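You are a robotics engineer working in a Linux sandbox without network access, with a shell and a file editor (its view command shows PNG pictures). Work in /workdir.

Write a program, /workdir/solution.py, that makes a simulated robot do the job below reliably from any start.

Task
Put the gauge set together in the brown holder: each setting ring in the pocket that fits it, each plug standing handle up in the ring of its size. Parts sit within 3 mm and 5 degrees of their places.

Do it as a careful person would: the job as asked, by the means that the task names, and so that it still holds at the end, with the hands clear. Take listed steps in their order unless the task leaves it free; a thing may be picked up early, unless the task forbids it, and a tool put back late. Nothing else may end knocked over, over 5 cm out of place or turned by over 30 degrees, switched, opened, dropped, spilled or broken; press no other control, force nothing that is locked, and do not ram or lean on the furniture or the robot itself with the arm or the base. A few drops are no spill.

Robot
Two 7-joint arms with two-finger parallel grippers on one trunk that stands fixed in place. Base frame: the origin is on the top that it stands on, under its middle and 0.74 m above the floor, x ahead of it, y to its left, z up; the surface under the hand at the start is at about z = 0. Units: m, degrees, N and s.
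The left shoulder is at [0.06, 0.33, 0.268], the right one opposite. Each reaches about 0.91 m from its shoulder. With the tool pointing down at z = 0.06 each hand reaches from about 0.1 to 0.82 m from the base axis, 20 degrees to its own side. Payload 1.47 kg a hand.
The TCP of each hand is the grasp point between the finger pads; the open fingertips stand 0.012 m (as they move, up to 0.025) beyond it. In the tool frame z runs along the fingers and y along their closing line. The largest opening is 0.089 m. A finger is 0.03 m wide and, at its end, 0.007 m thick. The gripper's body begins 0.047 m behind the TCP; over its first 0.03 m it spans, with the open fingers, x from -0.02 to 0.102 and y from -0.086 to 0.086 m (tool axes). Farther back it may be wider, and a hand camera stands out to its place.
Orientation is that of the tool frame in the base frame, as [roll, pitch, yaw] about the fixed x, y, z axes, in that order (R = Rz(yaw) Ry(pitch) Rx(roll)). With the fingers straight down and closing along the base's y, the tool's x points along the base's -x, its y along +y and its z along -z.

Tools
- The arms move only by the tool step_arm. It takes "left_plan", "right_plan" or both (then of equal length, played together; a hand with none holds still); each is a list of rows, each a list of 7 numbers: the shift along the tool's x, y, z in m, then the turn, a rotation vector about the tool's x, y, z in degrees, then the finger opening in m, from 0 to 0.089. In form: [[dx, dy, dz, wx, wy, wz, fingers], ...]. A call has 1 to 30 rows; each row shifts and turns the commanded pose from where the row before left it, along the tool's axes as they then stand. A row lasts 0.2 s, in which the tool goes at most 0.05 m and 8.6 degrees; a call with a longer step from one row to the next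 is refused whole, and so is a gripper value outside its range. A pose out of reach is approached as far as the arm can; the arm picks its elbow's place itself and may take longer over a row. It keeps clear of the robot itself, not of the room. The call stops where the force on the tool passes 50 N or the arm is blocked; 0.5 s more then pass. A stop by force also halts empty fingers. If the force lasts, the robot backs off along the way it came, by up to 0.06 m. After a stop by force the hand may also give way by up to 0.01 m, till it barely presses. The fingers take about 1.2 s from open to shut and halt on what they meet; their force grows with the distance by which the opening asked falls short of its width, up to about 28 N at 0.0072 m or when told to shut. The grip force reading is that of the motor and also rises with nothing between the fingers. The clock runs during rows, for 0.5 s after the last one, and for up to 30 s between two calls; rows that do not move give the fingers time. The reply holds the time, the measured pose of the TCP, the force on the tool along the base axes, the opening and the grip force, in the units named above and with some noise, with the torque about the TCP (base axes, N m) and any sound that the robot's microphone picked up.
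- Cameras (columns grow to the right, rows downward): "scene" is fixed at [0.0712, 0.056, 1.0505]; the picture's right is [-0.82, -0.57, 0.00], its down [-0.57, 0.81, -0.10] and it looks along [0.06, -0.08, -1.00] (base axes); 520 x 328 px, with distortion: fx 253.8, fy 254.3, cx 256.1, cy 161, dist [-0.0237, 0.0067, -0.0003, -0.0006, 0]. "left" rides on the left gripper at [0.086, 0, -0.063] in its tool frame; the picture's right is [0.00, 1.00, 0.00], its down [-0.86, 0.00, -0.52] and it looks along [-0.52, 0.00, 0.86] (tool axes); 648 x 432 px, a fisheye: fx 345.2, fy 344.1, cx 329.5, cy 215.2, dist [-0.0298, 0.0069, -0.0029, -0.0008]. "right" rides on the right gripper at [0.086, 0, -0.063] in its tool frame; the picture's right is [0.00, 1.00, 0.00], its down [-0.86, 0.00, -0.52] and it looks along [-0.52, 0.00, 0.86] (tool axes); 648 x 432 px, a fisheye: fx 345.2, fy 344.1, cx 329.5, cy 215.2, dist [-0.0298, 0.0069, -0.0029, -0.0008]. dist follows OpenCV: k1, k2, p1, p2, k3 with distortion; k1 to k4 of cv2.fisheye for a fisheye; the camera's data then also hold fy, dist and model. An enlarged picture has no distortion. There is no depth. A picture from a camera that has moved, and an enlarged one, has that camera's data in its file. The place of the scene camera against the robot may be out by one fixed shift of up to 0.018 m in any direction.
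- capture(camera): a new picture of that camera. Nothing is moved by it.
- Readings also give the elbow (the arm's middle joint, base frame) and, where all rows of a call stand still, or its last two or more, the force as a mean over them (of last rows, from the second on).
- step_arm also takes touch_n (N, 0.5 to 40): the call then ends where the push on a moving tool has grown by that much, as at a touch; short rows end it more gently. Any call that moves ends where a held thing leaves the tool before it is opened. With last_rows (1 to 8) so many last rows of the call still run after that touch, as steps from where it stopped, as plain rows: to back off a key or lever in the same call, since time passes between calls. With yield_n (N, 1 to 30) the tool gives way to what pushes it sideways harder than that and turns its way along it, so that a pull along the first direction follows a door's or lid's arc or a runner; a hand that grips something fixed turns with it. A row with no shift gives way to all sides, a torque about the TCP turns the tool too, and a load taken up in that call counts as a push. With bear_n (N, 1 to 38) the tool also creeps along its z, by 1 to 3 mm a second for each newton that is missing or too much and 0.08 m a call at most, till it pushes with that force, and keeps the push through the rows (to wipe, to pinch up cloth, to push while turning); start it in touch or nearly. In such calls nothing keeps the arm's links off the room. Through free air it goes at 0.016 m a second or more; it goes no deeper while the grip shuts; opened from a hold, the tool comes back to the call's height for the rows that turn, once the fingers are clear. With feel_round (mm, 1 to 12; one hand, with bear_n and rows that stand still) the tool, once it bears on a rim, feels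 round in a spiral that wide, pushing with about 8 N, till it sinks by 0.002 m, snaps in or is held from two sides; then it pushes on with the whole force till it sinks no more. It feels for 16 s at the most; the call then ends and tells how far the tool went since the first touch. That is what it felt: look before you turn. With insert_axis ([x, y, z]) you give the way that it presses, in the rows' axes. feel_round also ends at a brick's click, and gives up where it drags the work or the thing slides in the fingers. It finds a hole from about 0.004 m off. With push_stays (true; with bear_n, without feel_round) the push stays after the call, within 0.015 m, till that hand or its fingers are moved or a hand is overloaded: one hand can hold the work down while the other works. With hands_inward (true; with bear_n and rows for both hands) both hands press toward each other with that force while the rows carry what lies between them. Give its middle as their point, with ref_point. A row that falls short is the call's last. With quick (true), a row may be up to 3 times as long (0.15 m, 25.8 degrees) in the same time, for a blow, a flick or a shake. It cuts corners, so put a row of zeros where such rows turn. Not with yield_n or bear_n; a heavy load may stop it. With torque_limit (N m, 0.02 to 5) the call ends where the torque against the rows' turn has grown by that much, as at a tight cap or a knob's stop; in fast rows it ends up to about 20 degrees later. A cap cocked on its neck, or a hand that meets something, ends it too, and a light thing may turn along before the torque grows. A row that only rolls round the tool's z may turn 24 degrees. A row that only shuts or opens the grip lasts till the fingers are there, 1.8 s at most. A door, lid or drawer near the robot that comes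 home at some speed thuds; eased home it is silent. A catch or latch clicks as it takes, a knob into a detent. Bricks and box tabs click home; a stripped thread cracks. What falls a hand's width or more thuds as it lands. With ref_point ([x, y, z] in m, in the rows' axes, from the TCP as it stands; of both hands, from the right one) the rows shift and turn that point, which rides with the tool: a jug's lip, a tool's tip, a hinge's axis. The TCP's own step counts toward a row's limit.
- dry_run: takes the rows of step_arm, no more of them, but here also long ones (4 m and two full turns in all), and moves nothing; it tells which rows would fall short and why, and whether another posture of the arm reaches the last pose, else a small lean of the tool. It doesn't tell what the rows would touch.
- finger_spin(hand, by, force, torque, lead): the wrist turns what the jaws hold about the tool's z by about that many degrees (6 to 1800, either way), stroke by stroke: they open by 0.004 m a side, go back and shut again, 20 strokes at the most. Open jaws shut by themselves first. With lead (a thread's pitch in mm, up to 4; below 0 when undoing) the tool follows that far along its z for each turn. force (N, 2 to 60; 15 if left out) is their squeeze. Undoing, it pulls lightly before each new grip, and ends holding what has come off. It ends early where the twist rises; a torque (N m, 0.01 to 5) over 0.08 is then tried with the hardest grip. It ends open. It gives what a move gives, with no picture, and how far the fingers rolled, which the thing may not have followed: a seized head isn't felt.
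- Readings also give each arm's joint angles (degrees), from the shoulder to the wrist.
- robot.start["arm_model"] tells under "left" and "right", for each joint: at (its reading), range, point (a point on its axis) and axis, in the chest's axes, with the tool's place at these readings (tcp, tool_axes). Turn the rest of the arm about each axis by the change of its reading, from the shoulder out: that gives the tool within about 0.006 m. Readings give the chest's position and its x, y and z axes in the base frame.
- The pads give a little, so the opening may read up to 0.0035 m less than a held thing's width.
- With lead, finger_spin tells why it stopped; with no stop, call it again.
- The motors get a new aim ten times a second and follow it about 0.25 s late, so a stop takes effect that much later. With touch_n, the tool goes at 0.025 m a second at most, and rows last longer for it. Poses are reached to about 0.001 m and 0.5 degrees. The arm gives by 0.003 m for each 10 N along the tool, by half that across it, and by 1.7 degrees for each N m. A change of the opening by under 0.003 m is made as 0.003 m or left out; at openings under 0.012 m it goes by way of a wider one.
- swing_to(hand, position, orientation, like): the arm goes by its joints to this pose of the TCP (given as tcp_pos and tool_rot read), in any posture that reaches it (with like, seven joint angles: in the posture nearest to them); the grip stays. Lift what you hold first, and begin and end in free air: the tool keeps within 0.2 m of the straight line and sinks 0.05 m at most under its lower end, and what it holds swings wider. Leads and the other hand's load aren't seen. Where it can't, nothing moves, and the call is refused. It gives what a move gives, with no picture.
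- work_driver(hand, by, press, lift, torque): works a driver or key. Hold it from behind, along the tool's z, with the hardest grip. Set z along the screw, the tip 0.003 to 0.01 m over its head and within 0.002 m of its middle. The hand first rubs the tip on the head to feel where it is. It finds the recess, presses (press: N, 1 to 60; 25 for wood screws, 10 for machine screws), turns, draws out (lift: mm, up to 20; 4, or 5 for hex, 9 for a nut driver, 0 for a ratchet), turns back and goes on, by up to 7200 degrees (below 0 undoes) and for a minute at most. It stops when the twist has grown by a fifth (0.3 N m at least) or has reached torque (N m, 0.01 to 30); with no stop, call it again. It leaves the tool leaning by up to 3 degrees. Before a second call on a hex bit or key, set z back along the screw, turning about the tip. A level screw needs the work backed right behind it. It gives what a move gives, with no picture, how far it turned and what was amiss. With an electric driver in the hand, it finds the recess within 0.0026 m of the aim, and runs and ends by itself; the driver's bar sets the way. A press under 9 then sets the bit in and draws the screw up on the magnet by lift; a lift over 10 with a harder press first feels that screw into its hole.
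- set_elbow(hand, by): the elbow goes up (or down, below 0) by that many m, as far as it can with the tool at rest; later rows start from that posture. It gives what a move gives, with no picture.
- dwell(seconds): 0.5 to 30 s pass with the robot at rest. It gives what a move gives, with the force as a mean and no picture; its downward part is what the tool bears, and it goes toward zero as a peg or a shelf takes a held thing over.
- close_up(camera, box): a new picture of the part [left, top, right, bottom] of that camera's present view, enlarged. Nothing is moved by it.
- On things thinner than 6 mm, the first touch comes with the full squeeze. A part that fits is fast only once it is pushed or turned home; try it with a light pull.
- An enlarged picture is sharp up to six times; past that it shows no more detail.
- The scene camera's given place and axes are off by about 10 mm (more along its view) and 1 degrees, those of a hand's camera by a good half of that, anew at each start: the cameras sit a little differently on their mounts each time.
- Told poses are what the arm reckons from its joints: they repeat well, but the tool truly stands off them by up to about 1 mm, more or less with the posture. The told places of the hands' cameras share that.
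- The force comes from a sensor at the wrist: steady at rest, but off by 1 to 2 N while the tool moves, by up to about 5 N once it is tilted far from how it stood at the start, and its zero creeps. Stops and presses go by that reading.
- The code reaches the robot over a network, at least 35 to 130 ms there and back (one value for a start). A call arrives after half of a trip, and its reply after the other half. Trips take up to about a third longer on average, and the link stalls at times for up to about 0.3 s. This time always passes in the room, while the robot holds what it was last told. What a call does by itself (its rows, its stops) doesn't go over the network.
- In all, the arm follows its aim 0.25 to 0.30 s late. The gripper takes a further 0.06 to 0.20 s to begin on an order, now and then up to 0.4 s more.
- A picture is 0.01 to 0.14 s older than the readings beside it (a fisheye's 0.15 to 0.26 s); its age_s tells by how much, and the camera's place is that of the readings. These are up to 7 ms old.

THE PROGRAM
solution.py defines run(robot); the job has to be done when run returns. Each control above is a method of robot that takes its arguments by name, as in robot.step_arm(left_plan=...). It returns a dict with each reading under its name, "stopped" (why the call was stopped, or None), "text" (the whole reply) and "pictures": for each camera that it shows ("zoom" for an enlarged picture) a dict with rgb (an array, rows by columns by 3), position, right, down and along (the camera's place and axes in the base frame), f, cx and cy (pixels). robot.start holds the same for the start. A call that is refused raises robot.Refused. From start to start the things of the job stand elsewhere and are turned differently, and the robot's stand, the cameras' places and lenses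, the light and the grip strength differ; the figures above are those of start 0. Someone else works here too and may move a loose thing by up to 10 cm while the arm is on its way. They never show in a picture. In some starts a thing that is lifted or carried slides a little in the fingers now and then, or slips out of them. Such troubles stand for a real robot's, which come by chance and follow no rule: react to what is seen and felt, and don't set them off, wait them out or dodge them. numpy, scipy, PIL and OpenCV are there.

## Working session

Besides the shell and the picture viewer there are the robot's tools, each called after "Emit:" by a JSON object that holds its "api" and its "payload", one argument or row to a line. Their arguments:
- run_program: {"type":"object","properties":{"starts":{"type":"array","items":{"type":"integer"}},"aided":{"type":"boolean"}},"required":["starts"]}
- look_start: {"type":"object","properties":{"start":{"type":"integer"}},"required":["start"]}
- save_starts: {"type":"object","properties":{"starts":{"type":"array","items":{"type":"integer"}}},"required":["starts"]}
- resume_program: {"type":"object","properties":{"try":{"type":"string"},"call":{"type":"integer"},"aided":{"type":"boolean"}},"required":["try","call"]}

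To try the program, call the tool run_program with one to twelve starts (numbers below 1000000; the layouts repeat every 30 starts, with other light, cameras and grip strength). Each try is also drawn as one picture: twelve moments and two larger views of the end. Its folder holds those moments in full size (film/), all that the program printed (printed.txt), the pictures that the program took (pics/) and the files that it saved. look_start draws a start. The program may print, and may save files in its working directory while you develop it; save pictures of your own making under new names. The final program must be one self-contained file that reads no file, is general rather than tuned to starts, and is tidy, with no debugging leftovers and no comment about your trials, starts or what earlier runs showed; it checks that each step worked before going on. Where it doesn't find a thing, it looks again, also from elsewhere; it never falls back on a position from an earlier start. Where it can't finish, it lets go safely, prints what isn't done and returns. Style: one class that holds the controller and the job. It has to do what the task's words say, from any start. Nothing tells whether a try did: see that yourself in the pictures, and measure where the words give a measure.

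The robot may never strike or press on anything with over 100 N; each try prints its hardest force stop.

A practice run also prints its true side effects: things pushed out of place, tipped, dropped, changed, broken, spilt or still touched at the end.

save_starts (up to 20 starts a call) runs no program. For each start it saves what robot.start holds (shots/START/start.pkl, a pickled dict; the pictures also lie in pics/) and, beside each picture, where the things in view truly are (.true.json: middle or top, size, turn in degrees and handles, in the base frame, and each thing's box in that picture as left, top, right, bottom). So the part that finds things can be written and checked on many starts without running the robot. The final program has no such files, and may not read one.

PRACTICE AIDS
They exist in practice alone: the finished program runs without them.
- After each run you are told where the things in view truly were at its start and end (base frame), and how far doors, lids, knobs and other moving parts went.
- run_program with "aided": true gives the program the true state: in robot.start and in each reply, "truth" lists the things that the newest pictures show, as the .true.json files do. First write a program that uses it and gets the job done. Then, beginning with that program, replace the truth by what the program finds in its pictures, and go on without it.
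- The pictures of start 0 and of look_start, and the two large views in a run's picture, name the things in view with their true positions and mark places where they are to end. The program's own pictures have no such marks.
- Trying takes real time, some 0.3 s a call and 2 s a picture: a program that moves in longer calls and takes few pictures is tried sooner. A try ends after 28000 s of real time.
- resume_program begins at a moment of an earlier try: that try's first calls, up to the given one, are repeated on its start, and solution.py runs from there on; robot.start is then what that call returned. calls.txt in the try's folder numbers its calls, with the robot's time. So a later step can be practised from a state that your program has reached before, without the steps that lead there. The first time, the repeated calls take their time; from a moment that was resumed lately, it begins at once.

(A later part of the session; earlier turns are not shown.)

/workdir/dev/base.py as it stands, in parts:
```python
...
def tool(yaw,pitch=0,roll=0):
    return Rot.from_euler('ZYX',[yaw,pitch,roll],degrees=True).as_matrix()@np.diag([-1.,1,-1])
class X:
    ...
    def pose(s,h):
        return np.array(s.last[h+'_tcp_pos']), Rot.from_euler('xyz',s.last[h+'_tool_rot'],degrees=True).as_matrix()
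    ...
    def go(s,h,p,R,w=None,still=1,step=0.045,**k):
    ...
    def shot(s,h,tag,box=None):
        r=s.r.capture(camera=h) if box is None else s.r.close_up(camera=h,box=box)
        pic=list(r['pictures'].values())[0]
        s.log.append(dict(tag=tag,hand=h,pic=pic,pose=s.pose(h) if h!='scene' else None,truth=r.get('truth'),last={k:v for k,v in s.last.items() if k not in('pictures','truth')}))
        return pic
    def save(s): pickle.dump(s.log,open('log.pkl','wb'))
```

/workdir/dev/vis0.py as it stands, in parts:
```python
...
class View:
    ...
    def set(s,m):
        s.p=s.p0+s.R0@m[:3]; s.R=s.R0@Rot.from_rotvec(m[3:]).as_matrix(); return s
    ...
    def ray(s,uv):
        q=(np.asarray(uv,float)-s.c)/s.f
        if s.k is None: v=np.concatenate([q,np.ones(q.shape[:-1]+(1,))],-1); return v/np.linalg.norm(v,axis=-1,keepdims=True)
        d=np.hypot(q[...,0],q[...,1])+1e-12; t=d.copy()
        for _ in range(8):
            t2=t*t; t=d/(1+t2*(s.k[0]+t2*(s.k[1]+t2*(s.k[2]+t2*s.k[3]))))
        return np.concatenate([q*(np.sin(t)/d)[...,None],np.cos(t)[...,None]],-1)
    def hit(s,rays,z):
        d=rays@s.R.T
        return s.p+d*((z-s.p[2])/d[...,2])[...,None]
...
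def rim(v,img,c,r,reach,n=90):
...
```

```bash
cd /workdir; cat > tmp/t2.py <<'E'
import sys; sys.path.insert(0,'dev')
from vis0 import *
L=pickle.load(open('runs/005_start0/log.pkl','rb'))
V=[View(l['pic']) for l in L if l['tag'].startswith('holder')]
x=np.load('tmp/mount0.npy')
obs=[]
for v in V:
    v.set(x[:6]); img=cv2.GaussianBlur(v.rgb[...,1],(0,0),0.7); v.f0=v.f.copy(); v.c0=v.c.copy()
    for j in range(5):
        c=x[7+3*j:10+3*j]
        uv=rim(v,img,[c[0],c[1],x[6]],c[2],0.0015)
        if len(uv)>80: obs.append((v,j,uv))
print([ (v.f0,v.c0) for v in V[:2]])
# direct comparison of fisheye and zoom rays in the camera frame
for k in range(0,14,2):
    a,b=V[k],V[k+1]
    print('pose diff',np.round((a.p0-b.p0)*1000,2),np.round(np.degrees(Rot.from_matrix(a.R0.T@b.R0).as_rotvec()),3))
def model(y,v):
    o=0 if v.k is not None else 10
    v.set(y[o:o+6]); v.f=v.f0*(1+y[o+6]+np.array([0,y[o+9]])); v.c=v.c0+y[o+7:o+9]*v.f0
for free in ([0,1,2,3,4,5,10,11,12,13,14,15],[0,1,2,3,4,5,6,10,11,12,13,14,15,16],list(range(20))):
  for fixsp in (0,1):
    def res(z):
        y=np.zeros(20); y[free]=z[:len(free)]; w=z[len(free):]
        out=[]
        c=w[1:].reshape(5,3)
        for v,j,uv in obs:
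            model(y,v)
            out.append(np.linalg.norm(v.hit(v.ray(uv),w[0])[:,:2]-c[j,:2],axis=1)-c[j,2])
        out.append(100*fixsp*(np.linalg.norm(np.diff(c[:,:2],axis=0),axis=1)-[.073,.067,.061,.055]))
        return np.concatenate(out)*1000
    y0=np.zeros(20); y0[:6]=x[:6]; y0[10:16]=x[:6]
    s=least_squares(res,np.r_[y0[free],x[6:]],loss='soft_l1',f_scale=0.3,x_scale=0.01)
    y=np.zeros(20); y[free]=s.x[:len(free)]; w=s.x[len(free):]
    print('mad',np.median(abs(s.fun)),'z',w[0])
    for o in (0,10): print('   ',np.round(y[o:o+3]*1000,2),np.round(np.degrees(y[o+3:o+6]),2),np.round(y[o+6:o+10]*100,2))
    c=w[1:].reshape(5,3); print('   ',np.round(c[:,2]*1000,2), np.round(np.linalg.norm(np.diff(c[:,:2],axis=0),axis=1)*1000,2))
E
python3 tmp/t2.py
```

```text
[(array([345.2, 344.1]), array([329.5, 215.2])), (array([528.2, 528.2]), array([334.2, 324.3]))]
pose diff [0.  0.1 0. ] [-0.023 -0.    -0.006]
pose diff [ 0.  -0.1 -0.1] [0.033 0.002 0.001]
pose diff [0.1 0.  0. ] [-0.     0.017 -0.016]
pose diff [0.1 0.  0. ] [-0.002  0.007 -0.019]
pose diff [ 0.  -0.2 -0.1] [ 0.     0.023 -0.031]
pose diff [-0.1  0.   0. ] [-0.014  0.003  0.029]
pose diff [0. 0. 0.] [-0.    -0.001  0.021]
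mad 0.1760543758272358 z 0.017859953965044924
    [-2.04 -2.97 10.25] [-0.15  0.01  0.36] [0. 0. 0. 0.]
    [-2.57 -2.86 10.23] [-0.02  0.07  0.4 ] [0. 0. 0. 0.]
    [28.43 25.46 22.5  19.49 16.51] [72.93 66.97 61.04 54.98]
mad 0.1761632617307933 z 0.017845210769454813
    [-2.02 -3.02 10.2 ] [-0.16  0.    0.35] [0. 0. 0. 0.]
    [-2.52 -2.92 10.18] [-0.03  0.06  0.39] [0. 0. 0. 0.]
    [28.44 25.47 22.51 19.5  16.51] [73. 67. 61. 55.]
mad 0.17103372205359152 z 0.0176576405573578
    [-2.02 -3.33  9.9 ] [-0.24  0.01  0.36] [0.99 0.   0.   0.  ]
    [-2.57 -3.22 10.42] [-0.1   0.08  0.39] [0.89 0.   0.   0.  ]
    [28.15 25.25 22.33 19.32 16.3 ] [72.24 66.43 60.51 54.26]
mad 0.172325238071383 z 0.017788487412883948
    [-2.04 -3.05  9.4 ] [-0.16  0.01  0.37] [0.33 0.   0.   0.  ]
    [-2.52 -3.02  9.59] [-0.06  0.06  0.41] [0.3 0.  0.  0. ]
    [28.43 25.47 22.52 19.5  16.5 ] [73. 67. 61. 55.]
mad 0.1607140985623208 z 0.017484929143245922
    [-1.85 -3.61 10.12] [-0.82  0.68  0.35] [1.06 1.22 0.9  0.25]
    [-2.43 -3.38 10.07] [-0.26  0.09  0.37] [1.3  0.07 0.23 0.13]
    [28.08 25.19 22.28 19.27 16.25] [72.08 66.3  60.36 54.09]
mad 0.16406017699902367 z 0.017677039199701615
    [-1.88 -3.21  9.47] [-0.68  0.68  0.37] [0.25 1.23 0.82 0.22]
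    [-2.44 -3.07  9.07] [-0.18  0.05  0.41] [0.55 0.01 0.21 0.11]
    [28.43 25.47 22.52 19.5  16.49] [73. 67. 61. 55.]
```

```bash
cd /workdir; cat > tmp/t3.py <<'E'
import sys; sys.path.insert(0,'dev')
from vis0 import *
for s in range(30):
    d=pickle.load(open(f'shots/{s}/start.pkl','rb')); p=d['pictures']['scene']
    v=View(p); r,g,b=np.moveaxis(v.rgb,2,0)
    m=((r-2*g+b)/(r+g+b+10)>0.18)&(r>b*1.2)&(r>30)
    lab,n=ndi.label(m); out=[]
    for i in range(1,n+1):
        yy,xx=np.nonzero(lab==i)
        if len(xx)<25: continue
        P=v.hit(v.ray(np.array([xx.mean(),yy.mean()])),0.015)
        if abs(P[0]-0.3)<0.3 and abs(P[1])<0.5: out.append(P[:2])
    out.sort(key=lambda p:p[1])
    print(s,len(out),np.round(out[0],3),np.round(out[-1],3),'dist right base',round(min(np.hypot(*(o-[0.06,-0.33])) for o in out),3),'mast',round(min(np.hypot(*o) for o in out),3))
E
python3 tmp/t3.py
cat dev/base.py > solution.py; cat >> solution.py <<'E'
def run(robot):
    x=X(robot)
    out=[]
    def probe(h,p):
        t=time.time()
        print(h,p)
        for pitch in (0,15,30,45,-15,-30):
            s=''
            for yaw in range(-180,180,30):
                p0,R0=x.pose(h); R=tool(yaw,pitch)
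                row=[float(v) for v in list(R0.T@(np.array(p)-p0))+list(Rot.from_matrix(R0.T@R).as_rotvec(degrees=True))+[0.05]]
                r=robot.dry_run(**{h+'_plan':[row]})['text']
                c='#' if 'every row' in r else '+' if 'another posture' in r else '.'
                s+=c; out.append((h,p,yaw,pitch,r))
            print('  %3d'%pitch,s)
        print(time.time()-t)
    for p in [(0.152,-0.375,0.065),(0.141,-0.451,0.065),(0.188,-0.307,0.065),(0.066,-0.064,0.03),(0.047,-0.093,0.03),(0.16,-0.23,0.03),(0.16,-0.23,0.08)]: probe('right',p)
    for p in [(0.058,0.213,0.03),(0.018,0.103,0.03),(0.105,0.004,0.03),(0.129,0.215,0.03)]: probe('left',p)
    pickle.dump(out,open('log.pkl','wb'))
E
```

```text
0 5 [ 0.244 -0.253] [0.243 0.006] dist right base 0.199 mast 0.243
1 5 [ 0.291 -0.288] [ 0.29  -0.028] dist right base 0.235 mast 0.291
2 1 [ 0.277 -0.258] [ 0.277 -0.258] dist right base 0.229 mast 0.379
3 5 [ 0.19  -0.236] [0.191 0.017] dist right base 0.16 mast 0.192
4 5 [ 0.217 -0.248] [0.213 0.011] dist right base 0.177 mast 0.213
5 5 [ 0.219 -0.357] [ 0.223 -0.099] dist right base 0.162 mast 0.244
6 5 [ 0.247 -0.275] [ 0.248 -0.026] dist right base 0.195 mast 0.249
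7 5 [ 0.281 -0.291] [ 0.285 -0.035] dist right base 0.225 mast 0.288
8 5 [ 0.258 -0.261] [ 0.254 -0.011] dist right base 0.21 mast 0.254
9 5 [ 0.22  -0.227] [0.219 0.029] dist right base 0.19 mast 0.221
10 5 [ 0.186 -0.254] [ 0.184 -0.001] dist right base 0.148 mast 0.184
11 5 [ 0.201 -0.309] [ 0.206 -0.048] dist right base 0.143 mast 0.212
12 5 [ 0.281 -0.28 ] [ 0.278 -0.022] dist right base 0.226 mast 0.279
13 5 [ 0.273 -0.27 ] [ 0.275 -0.009] dist right base 0.222 mast 0.275
14 2 [ 0.281 -0.191] [ 0.27  -0.105] dist right base 0.262 mast 0.29
15 5 [ 0.244 -0.095] [0.241 0.16 ] dist right base 0.298 mast 0.244
16 2 [ 0.289 -0.21 ] [ 0.287 -0.145] dist right base 0.258 mast 0.321
17 5 [ 0.268 -0.288] [ 0.264 -0.03 ] dist right base 0.212 mast 0.266
18 5 [ 0.276 -0.286] [ 0.278 -0.03 ] dist right base 0.221 mast 0.279
19 5 [ 0.26  -0.187] [0.26  0.069] dist right base 0.246 mast 0.26
20 5 [ 0.246 -0.167] [0.248 0.091] dist right base 0.248 mast 0.249
21 5 [ 0.274 -0.411] [ 0.273 -0.157] dist right base 0.214 mast 0.315
22 5 [ 0.257 -0.407] [ 0.258 -0.148] dist right base 0.196 mast 0.297
23 5 [ 0.268 -0.227] [0.269 0.026] dist right base 0.232 mast 0.27
24 5 [ 0.26  -0.306] [ 0.26  -0.051] dist right base 0.201 mast 0.265
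25 5 [ 0.246 -0.221] [0.249 0.04 ] dist right base 0.216 mast 0.248
26 5 [ 0.159 -0.2  ] [0.162 0.056] dist right base 0.163 mast 0.161
27 5 [ 0.225 -0.243] [0.227 0.015] dist right base 0.187 mast 0.228
28 3 [ 0.272 -0.136] [ 0.272 -0.016] dist right base 0.288 mast 0.272
29 5 [ 0.327 -0.37 ] [ 0.329 -0.108] dist right base 0.269 mast 0.346
```

Emit:
{"api": "run_program", "payload": {
  "starts": [0]
}}

```text
start 0: the program ran to its end; ended at 116 s after 792 calls; force stops 0; side effects: none; picture: runs/006_start0/film.png
truly, at the start (base frame, m): setting ring middle [0.178, 0.18, 0.009], turned -34.0 degrees; setting plug middle [0.332, -0.352, 0.043], turned -93.0 degrees; setting ring middle [0.383, -0.063, 0.009], turned 128.0 degrees; setting plug middle [0.327, -0.452, 0.043], turned -93.0 degrees; setting ring middle [0.364, -0.143, 0.009], turned -72.0 degrees; setting plug middle [0.334, -0.306, 0.043], turned -93.0 degrees; setting ring middle [0.055, 0.094, 0.009], turned 157.0 degrees; setting plug middle [0.405, -0.465, 0.035], turned 140.0 degrees; setting ring middle [0.321, 0.138, 0.009], turned -155.0 degrees; setting plug middle [0.494, -0.351, 0.035], turned -18.0 degrees; inner link middle [0.34, 0.4, 0.015], turned -94.0 degrees; inner link middle [0.41, 0.46, 0.015], turned -88.0 degrees; outer plate middle [0.265, 0.399, 0.022], turned -90.0 degrees; stock tub middle [0.55, 0.025, 0.03], turned -87.0 degrees; outer plate middle [0.205, 0.399, 0.022], turned -90.0 degrees; inner link middle [0.34, 0.52, 0.015], turned -87.0 degrees
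truly, at the end (base frame, m): setting ring middle [0.178, 0.18, 0.009], turned -34.0 degrees; setting plug middle [0.332, -0.352, 0.043], turned -93.0 degrees; setting ring middle [0.383, -0.063, 0.009], turned 128.0 degrees; setting plug middle [0.327, -0.452, 0.043], turned -93.0 degrees; setting ring middle [0.364, -0.143, 0.009], turned -72.0 degrees; setting plug middle [0.334, -0.306, 0.043], turned -93.0 degrees; setting ring middle [0.055, 0.094, 0.009], turned 157.0 degrees; setting plug middle [0.405, -0.465, 0.035], turned 140.0 degrees; setting ring middle [0.321, 0.138, 0.009], turned -155.0 degrees; setting plug middle [0.494, -0.351, 0.035], turned -18.0 degrees; inner link middle [0.34, 0.4, 0.015], turned -94.0 degrees; inner link middle [0.41, 0.46, 0.015], turned -88.0 degrees; outer plate middle [0.265, 0.399, 0.022], turned -90.0 degrees; stock tub middle [0.55, 0.025, 0.03], turned -87.0 degrees; outer plate middle [0.205, 0.399, 0.022], turned -90.0 degrees; inner link middle [0.34, 0.52, 0.015], turned -87.0 degrees
right (0.152, -0.375, 0.065)
    0 ............
   15 ............
   30 ............
   45 .....#......
  -15 ............
  -30 ...........+
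25.056522846221924
right (0.141, -0.451, 0.065)
    0 +.+...+.++++
   15 ..+#.++.....
   30 ..#####.....
   45 .+######....
  -15 +.......++++
  -30 +.......++++
21.503212451934814
right (0.188, -0.307, 0.065)
    0 +++..+..+..+
   15 .....#..#...
   30 .....####...
   45 .....####...
  -15 +##........+
  -30 +#.........+
21.572800397872925
right (0.066, -0.064, 0.03)
    0 ......#...#+
   15 ....#.......
   30 ....##......
   45 ....##......
  -15 ..........#+
  -30 ..........#+
23.599018335342407
right (0.047, -0.093, 0.03)
    0 ..##.#..###+
   15 ..####...###
   30 ...++#......
   45 ....+#......
  -15 ...#.#..###+
  -30 .........+++
21.768368005752563
right (0.16, -0.23, 0.03)
    0 ++++..+..+..
   15 ...+..#..#..
   30 ......#####.
   45 .....######.
  -15 +###........
  -30 +####.......
18.006866931915283
right (0.16, -0.23, 0.08)
    0 ++++..+..+..
   15 +....##..#+.
   30 .....######.
   45 .....######.
  -15 +####.+..+..
  -30 +####......+
18.0877742767334
left (0.058, 0.213, 0.03)
    0 ........+...
   15 ............
   30 ..#++.......
   45 ...##.......
  -15 ........+##.
  -30 ........+##.
22.210135221481323
left (0.018, 0.103, 0.03)
    0 .+###..#..#.
   15 .+.##..#+++.
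   30 ....#..#+++.
   45 .......#..+.
  -15 .++++..#..#.
  -30 .++++.......
23.683166027069092
left (0.105, 0.004, 0.03)
    0 #+#..#.##..#
   15 #+...####..#
   30 .....###+..#
   45 .....###+...
  -15 #+#..#.+#..#
  -30 #+#........#
20.726229667663574
left (0.129, 0.215, 0.03)
    0 ..+.....++++
   15 ..#..+#.....
   30 ..#####.....
   45 ..#####.....
  -15 #.......####
  -30 #.......####
19.324148178100586
```

```bash
cd /workdir; cat > tmp/t4.py <<'E'
import sys; sys.path.insert(0,'dev')
from vis0 import *
def V(s): return View(pickle.load(open(f'shots/{s}/start.pkl','rb'))['pictures']['scene'])
def tri(obs):
    A=np.zeros((3,3));b=np.zeros(3)
    for s,uv in obs:
        v=V(s); d=v.ray(np.array(uv)/1.8)@v.R.T; M=np.eye(3)-np.outer(d,d); A+=M; b+=M@v.p
    return np.round(np.linalg.solve(A,b),3)
print('box front +y',tri([(1,(1268-936,433)),(4,(497,360)),(14,(530,822-590)),(12,(377,429)),(6,(519,1010-590))]))
print('box front -y',tri([(1,(1308-936,433)),(4,(483,322)),(14,(503,817-590)),(12,(420,427)),(6,(543,990-590))]))
print('pole foot',tri([(1,(1285-936,497)),(4,(541,325)),(14,(526,775-590)),(12,(402,493)),(6,(563,1035-590))]))
d=pickle.load(open('shots/0/start.pkl','rb'))
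m=d['arm_model']
for h in m:
    pts=np.array(m[h]['point']);ax=np.array(m[h]['axis']);q=np.radians(m[h]['at']); tcp=np.array(m[h]['tcp']);R=np.array(m[h]['tool_axes'])
    for i in range(6,-1,-1):
        r=Rot.from_rotvec(-q[i]*ax[i]/np.linalg.norm(ax[i])).as_matrix()
        pts[i+1:]=(pts[i+1:]-pts[i])@r.T+pts[i]; ax[i+1:]=ax[i+1:]@r.T; tcp=r@(tcp-pts[i])+pts[i]; R=R@r.T
    print(h,np.round(pts,4),np.round(ax,3),np.round(tcp,4),np.round(R,3),sep='\n')
E
python3 tmp/t4.py; python3 -c "
import pickle,collections,re
o=pickle.load(open('runs/006_start0/log.pkl','rb'))
c=collections.Counter(re.sub(r'[-0-9.]+','N',x[-1])[:150] for x in o)
for k,v in c.most_common(14): print(v,k)"
```

```text
box front +y [0.069 0.029 0.12 ]
box front -y [ 0.067 -0.02   0.116]
pole foot [-0.004  0.006  0.134]
left
[[ 0.06    0.33    0.    ]
 [ 0.06    0.33    0.    ]
 [ 0.06    0.33    0.293 ]
 [ 0.1125  0.33    0.293 ]
 [ 0.035   0.3299  0.6355]
 [ 0.035   0.3299  0.6355]
 [-0.041   0.33    0.7326]]
[[ 0.  0. -1.]
 [-0.  1.  0.]
 [ 0. -0. -1.]
 [-0.  1. -0.]
 [-0.  0. -1.]
 [-0.  1.  0.]
 [-0. -0. -1.]]
[-0.0409  0.33    0.8824]
[[-1. -0.  0.]
 [ 0. -1.  0.]
 [ 0.  0.  1.]]
right
[[ 0.06   -0.33    0.    ]
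 [ 0.06   -0.33    0.    ]
 [ 0.06   -0.33    0.2931]
 [ 0.1125 -0.33    0.293 ]
 [ 0.0351 -0.33    0.6354]
 [ 0.0351 -0.33    0.6354]
 [-0.041  -0.33    0.7324]]
[[ 0.  0.  1.]
 [ 0.  1.  0.]
 [ 0. -0.  1.]
 [ 0.  1. -0.]
 [ 0.  0.  1.]
 [ 0.  1. -0.]
 [ 0.  0.  1.]]
[-0.041  -0.33    0.8822]
[[-1.  0.  0.]
 [-0. -1.  0.]
 [ 0.  0.  1.]]
205 right hand would fall short: row N (row N: the arm would meet the robot's body; short by N m and N degrees; no clear posture reaches the last pose fro
167 every row is in reach
122 right hand would fall short: row N (row N: joint N, N at its end (N is at the shoulder); short by N m and N degrees; no clear posture reaches the last
106 left hand would fall short: row N (row N: the arm would meet the robot's body; short by N m and N degrees; no clear posture reaches the last pose from
68 left hand would fall short: row N (row N: joint N, N at its end (N is at the shoulder); short by N m and N degrees; no clear posture reaches the last 
54 right hand would fall short: row N (row N: joint N, N at its end (N is at the shoulder); short by N m and N degrees; another posture of the arm reache
25 left hand would fall short: row N (row N: joint N, N at its end (N is at the shoulder); short by N m and N degrees; another posture of the arm reaches
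9 right hand would fall short: row N (row N: joint N at its end (N is at the shoulder); short by N m and N degrees; no clear posture reaches the last po
9 left hand would fall short: row N (row N: the arm would meet the robot's body; short by N m and N degrees; another posture of the arm reaches the last
9 left hand would fall short: row N (row N: joint N at its end (N is at the shoulder); short by N m and N degrees; no clear posture reaches the last pos
7 right hand would fall short: row N (row N: the arm would meet the robot's body; short by N m and N degrees; another posture of the arm reaches the las
5 right hand would fall short: row N (row N: joint N, N, N at its end (N is at the shoulder); short by N m and N degrees; no clear posture reaches the l
3 right hand would fall short: row N (row N: joint N at its end (N is at the shoulder); short by N m and N degrees; another posture of the arm reaches t
1 right hand would fall short: row N (row N: joint N, N, N at its end (N is at the shoulder); short by N m and N degrees; another posture of the arm rea
```

```bash
cd /workdir; cat > dev/kin0.py <<'E'
import numpy as np
from scipy.spatial.transform import Rotation as Rot
def tool(yaw,pitch=0,roll=0):
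    return Rot.from_euler('ZYX',[yaw,pitch,roll],degrees=True).as_matrix()@np.diag([-1.,1,-1])
class Arm:
    def __init__(s,m,chest):
        s.at=np.radians(m['at']); s.lo,s.hi=np.radians(m['range']).T
        s.pts=np.array(m['point'])+chest; s.ax=np.array(m['axis']); s.ax/=np.linalg.norm(s.ax,axis=1)[:,None]
        s.tcp=np.array(m['tcp'])+chest; s.R=np.array(m['tool_axes']).T
        s.K=np.array([np.cross(np.eye(3),a) for a in s.ax])
    def fk(s,q):
        n=len(q); R=np.tile(np.eye(3),(n,1,1)); t=np.zeros((n,3)); P=np.empty((n,7,3)); A=np.empty((n,7,3))
        for i in range(7):
            P[:,i]=R@s.pts[i]+t; A[:,i]=R@s.ax[i]
            a=(q[:,i]-s.at[i])[:,None,None]
            R=R@(np.eye(3)+np.sin(a)*s.K[i]+(1-np.cos(a))*(s.K[i]@s.K[i]))
            t=P[:,i]-R@s.pts[i]
        return R@s.tcp+t,R@s.R,P,A
    def ik(s,p,R,q,it=40):
        q=q.copy()
        for k in range(it+1):
            tp,tR,P,A=s.fk(q)
            e=np.concatenate([p-tp,0.25*Rot.from_matrix(R@tR.transpose(0,2,1)).as_rotvec()],1)
            if k==it: break
            J=np.concatenate([np.cross(A,tp[:,None]-P),0.25*A],2)
            g=(J@e[...,None])[...,0]
            J=J*~(((q<=s.lo+0.03)&(g<0))|((q>=s.hi-0.03)&(g>0)))[...,None]
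            d=(J@np.linalg.solve(J.transpose(0,2,1)@J+2e-4*np.eye(6),e[...,None]))[...,0]
            d*=np.minimum(1,0.4/(abs(d).max(1,keepdims=True)+1e-9))
            q=np.clip(q+d,s.lo+0.02,s.hi-0.02)
        return q,np.linalg.norm(e,axis=1)<1e-3
    def seeds(s,p,R):
        side=np.sign(s.ax[0,2]); d=p-s.pts[0]
        az=side*np.arctan2(d[1],d[0]); out=[]
        for sw in (0,0.6,-0.6,1.2,-1.2,1.9,-1.9):
            for j2 in (-0.7,0.5):
                for j7 in (-1.8,1.8):
                    out.append([az+sw,j2,-sw,2.4,0,1.1,j7])
        return np.array(out)
def segd(X,a,b):
    ab=b-a; t=np.clip(((X-a)*ab).sum(-1)/((ab*ab).sum(-1)+1e-12),0,1)
    return np.linalg.norm(X-a-t[...,None]*ab,axis=-1)
E
cat > tmp/t5.py <<'E'
import sys,pickle,time; sys.path.insert(0,'dev')
from kin0 import *
d=pickle.load(open('shots/0/start.pkl','rb'))
arms={h:Arm(m,np.array(d['chest position'])) for h,m in d['arm_model'].items()}
o=pickle.load(open('runs/006_start0/log.pkl','rb'))
out=[];t=time.time()
for h,p,yaw,pitch,r in o:
    a=arms[h]; p=np.array(p); R=tool(yaw,pitch)
    q,ok=a.ik(p,R,a.seeds(p,R))
    out.append((h,p,yaw,pitch,'every row' in r or 'another posture' in r,q[ok]))
print(time.time()-t)
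pickle.dump(out,open('tmp/iks.pkl','wb'))
print('oracle ok',sum(x[4] for x in out),'ok without my ik',sum(x[4] and len(x[5])==0 for x in out),'no ik',sum(len(x[5])==0 for x in out), np.mean([len(x[5]) for x in out]))
E
python3 tmp/t5.py
cat > tmp/t6.py <<'E'
import sys,pickle,time; sys.path.insert(0,'dev')
from kin0 import *
d=pickle.load(open('shots/0/start.pkl','rb'))
arms={h:Arm(m,np.array(d['chest position'])) for h,m in d['arm_model'].items()}
o=pickle.load(open('tmp/iks.pkl','rb'))
HAND=np.array([[0,.03,0.005],[0,-.03,0.005],[0,.048,-.04],[0,-.048,-.04],[0,.03,-.09],[0,-.03,-.09],[.086,0,-.065],[0,0,-.15],[0,0,-.2],[0,0,-.25]])
grp=[0,0,1,1,2,2,3,4,4,5,6,7,7]
D=[];Y=[];I=[]
for n,(h,p,yaw,pitch,y,q) in enumerate(o):
    Y.append(y)
    if not len(q): continue
    a=arms[h]; tp,tR,P,A=a.fk(q)
    X=tp[:,None]+HAND@tR.transpose(0,2,1)
    W=P[:,4]; X=np.concatenate([X,W[:,None],(W+0.08*A[:,4]*-np.sign(a.ax[0,2]))[:,None],(W+0.16*A[:,4]*-np.sign(a.ax[0,2]))[:,None]],1)
    S=P[:,0]; o0=S*[1,1,0]; one=np.ones_like(S)
    segs=[(o0,S-[0,0,0.1]),(S-[0,0,0.1],S),(S-0.04*A[:,1],S+0.04*A[:,1]),(S,S+0.6*(P[:,2]-S)),(one*[0,0,0.0],one*[0,0,0.05]),(one*[0,0,0.11],one*[0.05,0,0.11]),(one*[0,0,0.12],one*[-0.08,0,0.8])]
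    D.append(np.stack([segd(X,u[:,None],v[:,None]) for u,v in segs],2)); I+= [n]*len(q)
D=np.concatenate(D); I=np.array(I); Y=np.array(Y); grp=np.array(grp)
def score(x):
    c=(D-x[grp][None,:,None]-x[8:][None,None,:]).min((1,2))
    s=np.full(len(Y),-1.); np.maximum.at(s,I,c); return s
x0=np.array([.015,.025,.04,.025,.04,.045,.055,.045, .055,.055,.055,.05,.05,.03,.025])
def loss(x):
    s=np.clip(score(x),-0.05,0.05)/0.006
    return np.logaddexp(0,np.where(Y,-s,s)).sum()+(((x-x0)/0.01)**2).sum()*0.5
from scipy.optimize import minimize
print(loss(x0),((score(x0)>0)==Y).mean())
r=minimize(loss,x0,method='Powell',options=dict(maxiter=8,xtol=1e-3)); x=r.x; s=score(x)
print(r.fun,np.round(x,3),((s>0)==Y).mean())
for lo,hi in [(-2,-.03),(-.03,-.02),(-.02,-.01),(-.01,0),(0,.005),(0.005,.01),(.01,.02),(.02,1)]:
    m=(s>lo)&(s<=hi); print(lo,hi,m.sum(),Y[m].mean().round(2))
k=0
for n in range(0,len(o),72):
    print(o[n][0],o[n][1])
    for j in range(6): print('%4d'%o[n+12*j][3],''.join('%5d%s'%(max(-99,s[i]*1000),'*' if Y[i] else ' ') for i in range(n+12*j,n+12*j+12)))
E
python3 tmp/t6.py
```

```text
12.462830066680908
oracle ok 267 ok without my ik 24 no ik 124 15.2739898989899
649.239679266428 0.76010101010101
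349.4774317823222 [ 0.03   0.032  0.032  0.015  0.047  0.039  0.049  0.041  0.071  0.055
  0.046  0.05   0.045 -0.01   0.015] 0.9103535353535354
-2 -0.03 231 0.1
-0.03 -0.02 81 0.0
-0.02 -0.01 147 0.03
-0.01 0 103 0.25
0 0.005 54 0.7
0.005 0.01 41 0.98
0.01 0.02 91 1.0
0.02 1 44 1.0
right [ 0.152 -0.375  0.065]
   0   -99   -99   -48   -39   -28   -99   -99   -34   -48   -99   -99   -99 
  15   -99   -99   -48   -99   -25   -49   -33   -99   -45   -99   -99   -99 
  30   -99   -50   -46   -25   -14   -25   -18   -23   -41   -52   -54   -99 
  45   -70   -55   -44   -26   -14     0*  -11   -24   -38   -55   -68   -99 
 -15    -8   -99   -45   -46   -99   -99   -99   -43   -48   -99   -12     2 
 -30   -10   -22   -41   -52   -54   -99   -99   -50   -46   -25   -13     1*
right [ 0.141 -0.451  0.065]
   0   -99*   -4     2*    2   -99   -99     6*   -4   -99*  -99*  -99*  -99*
  15    -1    -5     8*   12*   -5     5*   14*   -2    -3   -22   -23   -99 
  30    -7    -4    15*   27*   18*   23*   19*    0    -8   -20   -99   -35 
  45   -12    -3*   16*   27*   42*   30*   18*    1*  -12   -35   -99   -48 
 -15    14*   -2    -3   -10   -99   -99    -1    -5     8*   29*   44*   33*
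 -30    19*    0    -8   -20   -99   -34    -7    -4    15*   28*   43*   31*
right [ 0.188 -0.307  0.065]
   0   -99*  -99*  -99*  -99   -16   -99*  -99   -99    -4*  -19   -99   -99*
  15   -99   -99   -99   -21   -99     4*  -19   -14     4*  -16   -99   -99 
  30   -99   -99   -23   -99    -4     9*    3*    5*    6*  -11   -99   -26 
  45   -99   -70   -30   -22     0     9*   23*   18*    5*   -7   -26   -37 
 -15    26*   20*    4*  -99   -21   -12   -99   -99   -13   -21   -10    11*
 -30    24*   19*    6   -11   -24   -26   -99   -99   -23   -22    -4     9*
right [ 0.066 -0.064  0.03 ]
   0    -6   -25   -26    -7    -8    -9    -6*  -25   -26    -7    13*   14*
  15   -16   -30   -21    -3     3*    1    -2   -20   -30   -17    -7   -12 
  30   -26   -33   -16    -4    10*   11*   -3   -14   -33   -27   -29   -44 
  45   -35   -35   -13   -12     9*   10*   -4   -13   -34   -36   -30   -36 
 -15    -2   -20   -30   -17   -25   -28   -16   -30   -21    -3    11*   12*
 -30    -3   -14   -33   -27   -29   -44   -26   -33   -16    -4    10*   11*
right [ 0.047 -0.093  0.03 ]
   0    -9   -17    -5*    5*  -11    12*   -9   -17    -5*   17*   31*   12*
  15   -16   -16     2*   17*    8*   14*   -2   -18   -13     7*   -5*    2*
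  30   -22   -13     3    16*   28*   13*    1   -17   -21    -7   -53   -10 
  45   -27   -11     2   -99     9*   12*    1   -16   -27   -21   -58   -20 
 -15    -2   -18   -13    -8*  -38     1*  -16   -16     2*   17*   30*   14*
 -30     1   -17   -21   -11   -53   -10   -22   -13     3    16*   28*   13*
right [ 0.16 -0.23  0.03]
   0   -99*  -99*  -99*  -99*   -6    -6   -99*  -99   -23     9*   -6    -6 
  15     0   -14   -14     0*  -99   -99    17*   -6    -6    17*  -99   -10 
  30   -15   -99   -99   -17   -99     2    19*   15*   15*   19*    2*  -99 
  45   -23   -80   -80   -23   -13     7*   18*   32*   32*   18*    7*  -13 
 -15    18*   27*   34*   18*  -99   -10     0   -33   -33     0   -10   -99 
 -30    19*   33*   33*   19*    2*  -12   -14   -99   -99   -17   -12     2 
right [ 0.16 -0.23  0.08]
   0   -99*  -99*  -99*  -99*  -99    -6   -99*  -99   -23     9*   -6   -99 
  15   -99*  -99   -99   -99   -99    -2*   19*   -6    -6    19*   -2*  -99 
  30   -13   -99   -99   -13   -12     2*   19*   16*   16*   19*    2*  -12 
  45   -23   -99   -99   -23   -13     7*   18*   32*   32*   18*    7*  -13 
 -15    19*   34*   34*   19*   -2*  -10   -99*  -99   -33     0*  -10    -2 
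 -30    19*   33*   33*   19*    2*  -12   -99   -99   -99   -13   -12     2*
left [0.058 0.213 0.03 ]
   0   -99   -99   -26   -54   -99   -23   -33   -22    -6*   -6    -6   -99 
  15   -99   -99   -18   -34   -16   -99   -33   -30   -31   -99   -30   -31 
  30   -29    -9    -2*  -10*   -1*  -10   -99   -36   -54   -99   -51   -36 
  45   -27   -10     2    16*    0*  -10   -28   -41   -60   -99   -56   -41 
 -15   -33   -30   -31   -99   -30   -31   -32   -14     3*    9*    2*  -99 
 -30   -31   -36   -54   -99   -51   -36   -29    -9     2*   17*    1*  -10 
left [0.018 0.103 0.03 ]
   0   -16     0*   22*   28*    7*  -12   -16     0*   -1    -8     7*  -12 
  15   -18    -9*   -7    -3*   -2*  -17   -12     7*   17*   10*   11*   -6 
  30   -20   -18   -34   -34   -12*  -22    -8     6*   20*   15*   10*    0 
  45   -20   -26   -27   -42   -21   -25    -4     5*  -14   -33     9*    0 
 -15   -12     7*   21*   26*   11*   -6   -18    -9*  -18   -32    -2*  -17 
 -30    -8     6*   20*   15*   10*    0   -20   -18   -34   -41   -12   -22 
left [0.105 0.004 0.03 ]
   0    32*   17*   -5*  -16    -7    11*  -11     6*   -5*  -16    -7    14*
  15     2*    5*  -13   -16     0    15*    1*   18*    2*  -15   -15     1*
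  30   -48   -14   -20   -16     2    14*   18*   17*    4*  -13   -21   -19*
  45   -58   -21   -27   -14     2    13*   29*   15*    3*  -11   -27   -20 
 -15    31*   18*    2*  -15   -15     0*  -38    -6*  -13*  -16     0    15*
 -30    30*   16*    4*  -13   -21   -19   -55   -14   -20   -16     2    14*
left [0.129 0.215 0.03 ]
   0   -99   -16    -7*  -10   -37   -99   -99   -16   -99*  -99*    8*   10*
  15   -13   -16     0*   -1   -17    -2*    1*  -15   -14   -14   -24   -15 
  30   -19   -13     6*   14*    6*   13*    7*  -13   -19   -45   -99   -47 
  45   -24   -12     6*   17*   32*   18*    6*  -11   -24   -47   -99   -51 
 -15     1*  -15   -14   -15   -51   -18   -13   -16     0*   17*   20*   18*
 -30     7*  -13   -19   -45   -99   -47   -19   -14     6*   18*   33*   19*
```

```bash
cd /workdir; python3 - <<'E'
import re
s=open('dev/kin0.py').read()
s=s.replace("""                    out.append([az+sw,j2,-sw,2.4,0,1.1,j7])
""","""                    out.append([az+sw,j2,-sw,2.4,0,1.1,j7])
                    out.append([az+sw,j2,-sw,2.4,2.8*np.sign(j7),-1.1,j7])
                    out.append([az+sw,j2,-sw,2.4,-2.8*np.sign(j7),-1.1,j7])
""")
open('dev/kin0.py','w').write(s)
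E
python3 tmp/t5.py; python3 tmp/t6.py | head -48; python3 - <<'E'
import pickle,numpy as np
o=pickle.load(open('/workdir/tmp/iks.pkl','rb'))
print(o[144][:5]); print(np.round(np.degrees(o[144][5])))
E
```

```text
21.276932954788208
oracle ok 267 ok without my ik 0 no ik 33 53.628787878787875
529.2460428087137 0.7537878787878788
162.81459068548833 [ 0.027  0.029  0.025  0.01   0.048  0.038  0.055  0.045  0.074  0.063
  0.053  0.05   0.048 -0.005  0.015] 0.9318181818181818
-2 -0.03 165 0.0
-0.03 -0.02 85 0.0
-0.02 -0.01 166 0.02
-0.01 0 127 0.26
0 0.005 53 0.72
0.005 0.01 50 0.94
0.01 0.02 94 1.0
0.02 1 52 1.0
right [ 0.152 -0.375  0.065]
   0   -10   -34   -48   -39   -26   -65   -37   -34   -48   -39   -17    -9 
  15   -99   -43   -48   -31   -23   -46   -31   -25   -45   -46   -45   -99 
  30   -99   -50   -46   -25   -14   -22   -15   -23   -41   -52   -57   -99 
  45   -74   -55   -44   -26   -15     0*  -11   -24   -38   -55   -64   -99 
 -15    -8   -25   -45   -46   -45   -99   -99   -43   -48   -31   -12     2 
 -30   -10   -23   -41   -52   -57   -99   -99   -50   -46   -25   -14     1*
right [ 0.141 -0.451  0.065]
   0     6*   -4     2*    5   -22    -4     6*   -4     2*   22*   31*   28*
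  15    -1    -5     8*   14*   -3     8*   14*   -3    -3    -4   -17    -9 
  30    -7    -4    15*   28*   20*   26*   19*    0    -8   -27   -99   -40 
  45   -12    -3*   16*   27*   42*   30*   18*    1*  -12   -39   -99   -53 
 -15    14*   -3    -3    -4   -36   -11    -1    -5     8*   29*   44*   32*
 -30    19*    0    -8   -27   -99   -39    -7    -4    15*   28*   43*   31*
right [ 0.188 -0.307  0.065]
   0    16*   16*   -4*  -19   -16     1*  -35   -25    -4*  -19   -16     2*
  15   -31   -28   -13   -21   -10     7*  -17   -11     4*  -16   -21   -15 
  30   -99   -99   -20   -22    -4     9*    5*    8*    5*  -11   -24   -30 
  45   -99   -74   -27   -22     0     8*   23*   18*    5*   -7   -26   -37 
 -15    25*   21*    4*  -16   -21   -15   -46   -33   -13   -21   -10    10*
 -30    24*   19*    5   -11   -24   -30   -99   -99   -20   -22    -4     9*
right [ 0.066 -0.064  0.03 ]
   0    -6   -25   -26    -8    -6    -7    -6*  -25   -26    -8    12*   13*
  15   -16   -30   -21    -3     3*    8    -2   -20   -30   -17    -7   -12 
  30   -26   -34   -16    -4    10*   11*   -3   -15   -33   -27   -30   -45 
  45   -35   -36   -13   -13     9*   10*   -4   -13   -35   -36   -31   -36 
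 -15    -2   -20   -30   -17   -23   -25   -16   -30   -21    -3    11*   12*
 -30    -3   -15   -33   -27   -30   -45   -26   -34   -16    -4    10*   11*
right [ 0.047 -0.093  0.03 ]
   0    -9   -17    -5*    7*   -9    12*   -9   -17    -5*   17*   31*   12*
  15   -16   -16     2*   17*   14*   14*   -2   -18   -13     7*   -4*    2*
  30   -23   -14     3    12*   28*   13*    1   -17   -21    -8   -53   -10 
  45   -28   -11     2   -99     4*   12*    0   -16   -28   -18   -58   -17 
 -15    -2   -18   -13    -6*  -36     2*  -16   -16     2*   17*   29*   14*
 -30     1   -17   -21    -8   -53   -10   -23   -14     3    12*   28*   13*
right [ 0.16 -0.23  0.03]
   0     9*   19*   19*    9*   -6    -6     9*  -20   -20     9*   -6    -6 
('right', array([ 0.188, -0.307,  0.065]), -180, 0, True)
[[  45.  -21.  -25.  167.  164.  -33. -145.]
 [ -34.  -23.   32.  168. -159.  -34.  158.]
 [  24.  -18.  -10.  166.  174.  -32. -160.]
 [ -14.  -19.   18.  167. -169.  -32.  174.]
 [  68.  -28.  -41.  169.  149.  -37. -123.]
 [ -14.  -19.   18.  167. -169.  -32.  174.]
 [  59.  -24.  -34.  168.  156.  -35. -133.]
 [ -14.  -19.   18.  167. -169.  -32.  174.]
 [  24.  -18.  -10.  166.  174.  -32. -160.]
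 [ -56.  -32.   45.  170. -144.  -40.  135.]
 [  26.  -18.  -11.  166.  173.  -32. -159.]
 [ -42.  -25.   37.  168. -154.  -35.  150.]
 [  81.  -36.  -48.  171.  140.  -42. -109.]
 [ -14.  -19.   18.  167. -169.  -32.  174.]
 [  90.  -44.  -54.  173.  131.  -49.  -98.]
 [ 123.   33. -134.  171. -142.  -40.  133.]
 [  24.  -18.  -10.  166.  174.  -32. -160.]
 [ -67.  -41.   52.  172. -134.  -46.  121.]
 [-107.   30.  137.  170.  146.  -38. -119.]
 [ -74.  -50.   56.  174. -127.  -53.  112.]
 [  76.  -32.  -45.  170.  144.  -40. -115.]
 [ 112.   42. -128.  173. -133.  -47.  120.]
 [ 116.   39. -130.  172. -136.  -44.  125.]
 [-100.   35.  132.  171.  140.  -42. -110.]
 [ -62.  -37.   49.  171. -138.  -43.  127.]
 [-102.   34.  133.  171.  142.  -41. -112.]]
```

```bash
cd /workdir; cat dev/base.py > solution.py; cat >> solution.py <<'E'
def tip(w): return 0.012+np.sqrt(0.055**2-(0.035465-(0.0889-w)/2)**2)-0.042039
def run(robot):
    x=X(robot); h='right'
    def tr(name,near):
        r=robot.dwell(seconds=0.5); x.last=r
        t=min([t for t in r['truth'] if name in t['name']],key=lambda t:np.hypot(t['centre'][0]-near[0],t['centre'][1]-near[1]))
        print('   truth',t['centre'],t['tilt'],t['yaw'],'F',r[h+'_contact_force'],r[h+'_ft_torque'],r[h+'_tcp_pos'],r[h+'_width'])
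    R=tool(0)
    ring=np.array([0.364,-0.143,0]); pk=np.array([0.2261,-0.1019,0]); up=np.array([0,0,1.])
    x.go(h,ring+0.09*up,R,0.075)
    for i in range(3): x.go(h,ring+0.09*up,R)
    x.shot(h,'pre')
    zt=0.010+tip(0.044)
    x.go(h,ring+zt*up,R,step=0.02)
    x.shot(h,'pre2')
    x.go(h,*x.pose(h),0.0,still=0)
    x.shot(h,'held')
    x.go(h,ring+0.1*up,R,step=0.02); x.shot(h,'held'); tr('ring',ring)
    x.go(h,pk+0.1*up,R); x.shot(h,'hover'); x.shot(h,'hoverz',[200,130,460,390])
    for off in ([0,0],[0.001,0],[0,0.001],[-0.0018,0],[0,-0.0025]):
        o=np.r_[off,0]
        print('== off',off)
        x.go(h,pk+o+(zt+0.022)*up,R,step=0.02)
        x.go(h,pk+o+(zt+0.022)*up,R)
        x.go(h,pk+o+(zt+0.004)*up,R,step=0.002,touch_n=3,still=0); tr('ring',pk)
    x.last=robot.step_arm(right_plan=[[0,0,0,0,0,0,0]]*5,bear_n=6,feel_round=4); print(x.last['text']); tr('ring',pk)
    x.go(h,*x.pose(h),0.058,still=0); tr('ring',pk)
    x.go(h,pk+0.16*up,R); x.shot(h,'placed')
    pl=np.array([0.334,-0.306,0]); R=tool(-93)
    x.go(h,pl+0.15*up,R,0.04); x.shot(h,'preplug')
    x.go(h,pl+0.073*up,R,step=0.02); x.shot(h,'preplug')
    x.go(h,*x.pose(h),0.0,still=0); x.shot(h,'heldplug')
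    x.go(h,pl+0.13*up,R,step=0.02); x.shot(h,'heldplug'); tr('plug',pl)
    x.go(h,pk+0.13*up,R); x.shot(h,'hoverplug');x.shot(h,'hoverplugz',[250,170,410,400])
    for off in ([0,0],[0.0007,0],[0,0.0012],[-0.0018,0],[0,-0.0028]):
        o=np.r_[off,0]
        print('== off',off)
        x.go(h,pk+o+0.100*up,R,step=0.02)
        x.go(h,pk+o+0.100*up,R)
        x.go(h,pk+o+0.070*up,R,step=0.002,touch_n=3,still=0); tr('plug',pk)
    x.last=robot.step_arm(right_plan=[[0,0,0,0,0,0,0]]*5,bear_n=6,feel_round=4); print(x.last['text']); tr('plug',pk)
    x.go(h,*x.pose(h),0.035,still=0); tr('plug',pk)
    x.go(h,pk+0.16*up,R); x.shot(h,'placed'); tr('plug',pk)
    x.save()
E
```

```text
(no output)
```

Emit:
{"api": "run_program", "payload": {
  "starts": [0],
  "aided": true
}}

```text
start 0: the program ran to its end; ended at 97 s after 80 calls; force stops 0; side effects: none; picture: runs/007_start0/film.png
truly, at the start (base frame, m): setting ring middle [0.178, 0.18, 0.009], turned -34.0 degrees; setting plug middle [0.332, -0.352, 0.043], turned -93.0 degrees; setting ring middle [0.383, -0.063, 0.009], turned 128.0 degrees; setting plug middle [0.327, -0.452, 0.043], turned -93.0 degrees; setting ring middle [0.364, -0.143, 0.009], turned -72.0 degrees; setting plug middle [0.334, -0.306, 0.043], turned -93.0 degrees; setting ring middle [0.055, 0.094, 0.009], turned 157.0 degrees; setting plug middle [0.405, -0.465, 0.035], turned 140.0 degrees; setting ring middle [0.321, 0.138, 0.009], turned -155.0 degrees; setting plug middle [0.494, -0.351, 0.035], turned -18.0 degrees; inner link middle [0.34, 0.4, 0.015], turned -94.0 degrees; inner link middle [0.41, 0.46, 0.015], turned -88.0 degrees; outer plate middle [0.265, 0.399, 0.022], turned -90.0 degrees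; stock tub middle [0.55, 0.025, 0.03], turned -87.0 degrees; outer plate middle [0.205, 0.399, 0.022], turned -90.0 degrees; inner link middle [0.34, 0.52, 0.015], turned -87.0 degrees
truly, at the end (base frame, m): setting ring middle [0.178, 0.18, 0.009], turned -34.0 degrees; setting ring middle [0.383, -0.063, 0.009], turned 128.0 degrees; setting plug middle [0.327, -0.452, 0.043], turned -93.0 degrees; setting ring middle [0.225, -0.102, 0.021], turned -69.0 degrees; setting plug middle [0.225, -0.102, 0.047], turned -93.0 degrees; setting ring middle [0.055, 0.094, 0.009], turned 157.0 degrees; setting plug middle [0.405, -0.465, 0.035], turned 140.0 degrees; setting ring middle [0.321, 0.138, 0.009], turned -155.0 degrees; setting plug middle [0.494, -0.351, 0.035], turned -18.0 degrees; inner link middle [0.34, 0.4, 0.015], turned -94.0 degrees; inner link middle [0.41, 0.46, 0.015], turned -88.0 degrees; outer plate middle [0.265, 0.399, 0.022], turned -90.0 degrees; gauge stand middle [0.329, -0.402, 0.012], turned -93.0 degrees; stock tub middle [0.55, 0.025, 0.03], turned -87.0 degrees; outer plate middle [0.205, 0.399, 0.022], turned -90.0 degrees; inner link middle [0.34, 0.52, 0.015], turned -87.0 degrees
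1047  0.07  ] -> [ 0.2253 -0.104   0.0954] [179.8, 0.3, 87.1] stopped in row 5 (right hand): the force on the tool changed by as much as was asked; the commanded pose now lies on the row's line, as far along as the tool got F [-0.5, -0.3, 0.6] w 0.0148 28.0 [45.3, -24.8, 9.8, 164.7, 5.9, 40.0, -37.4]
     ["right joints allow a turn about the tool's z of: [250.0, -190.0]", "stopped in row 5 (right hand): the force on the tool changed by as much as was asked; the commanded pose now lies on the row's line, as far along as the tool got"]
   truth [0.225, -0.105, 0.065] 1 -93.0 F [-0.4, -0.2, 0.2] [-0.03, -0.04, 0.0] [0.2253, -0.104, 0.0954] 0.0148
time: 90.8
left_tcp_pos: [0.4413, 0.2584, 0.2845]
left_tool_rot: [179.8, 0.2, -179.8]
left_contact_force: [0.3, 0.2, -0.3]
left_mean force: [0.25, 0.14, -0.37]
left_ft_torque: [-0.04, 0.04, -0.01]
left_width: 0.0888
left_grip_force: 0.1
left_joint angles: [73.2, -30.8, -50.8, 124.4, -24.2, 77.4, -147.5]
left_elbow: [0.0641, 0.458, 0.537]
right_tcp_pos: [0.2251, -0.1016, 0.0775]
right_tool_rot: [-179.9, -1.2, 87.3]
right_contact_force: [-0.6, 0.2, 0.5]
right_mean force: [-0.7, 0.1, 2.94]
right_ft_torque: [0.0, -0.08, 0.0]
right_width: 0.0148
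right_grip_force: 28.0
right_joint angles: [45.9, -21.4, 9.2, 166.4, 7.3, 34.1, -38.8]
right_elbow: [0.0129, -0.3662, 0.5599]
right joints allow a turn about the tool's z of: [250.0, -190.0]
the right tool went since the first touch: [-0.0009, 0.0019, -0.0178]
chest position: [0.0001, 0.0001, 0.268]
chest axes: [[1.0, 0.0, 0.0], [0.0, 1.0, 0.0], [0.0, 0.0, 1.0]]
stopped in row 5 (right hand): it sank and bears again, or is held from two sides; the commanded pose is now the measured one
   truth [0.225, -0.102, 0.047] 1 -93.0 F [-0.3, 0.0, 0.3] [0.0, -0.03, 0.0] [0.2251, -0.1016, 0.0775] 0.0148
go right [ 0.2251 -0.1016  0.0775] -> [ 0.2251 -0.1016  0.0774] [-179.9, -1.2, 87.3] None F [-0.2, 0.0, 0.1] w 0.0348 0.1 [45.9, -21.4, 9.2, 166.4, 7.4, 34.0, -38.8]
     ["right joints allow a turn about the tool's z of: [250.0, -190.0]"]
   truth [0.225, -0.102, 0.047] 0 -93.0 F [-0.4, 0.1, 0.0] [0.0, -0.06, 0.0] [0.2251, -0.1016, 0.0775] 0.0348
go right [ 0.2261 -0.1019  0.16  ] -> [ 0.2259 -0.1012  0.1604] [179.8, -0.1, 87.3] None F [0.0, 0.0, 0.0] w 0.0348 0.0 [45.5, -34.0, 8.7, 158.8, 5.8, 54.9, -37.9]
     ["right joints allow a turn about the tool's z of: [260.0, -200.0]"]
   truth [0.225, -0.102, 0.047] 0 -93.0 F [-0.3, 0.0, -0.2] [0.0, -0.04, 0.0] [0.2259, -0.1014, 0.1601] 0.0348
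```

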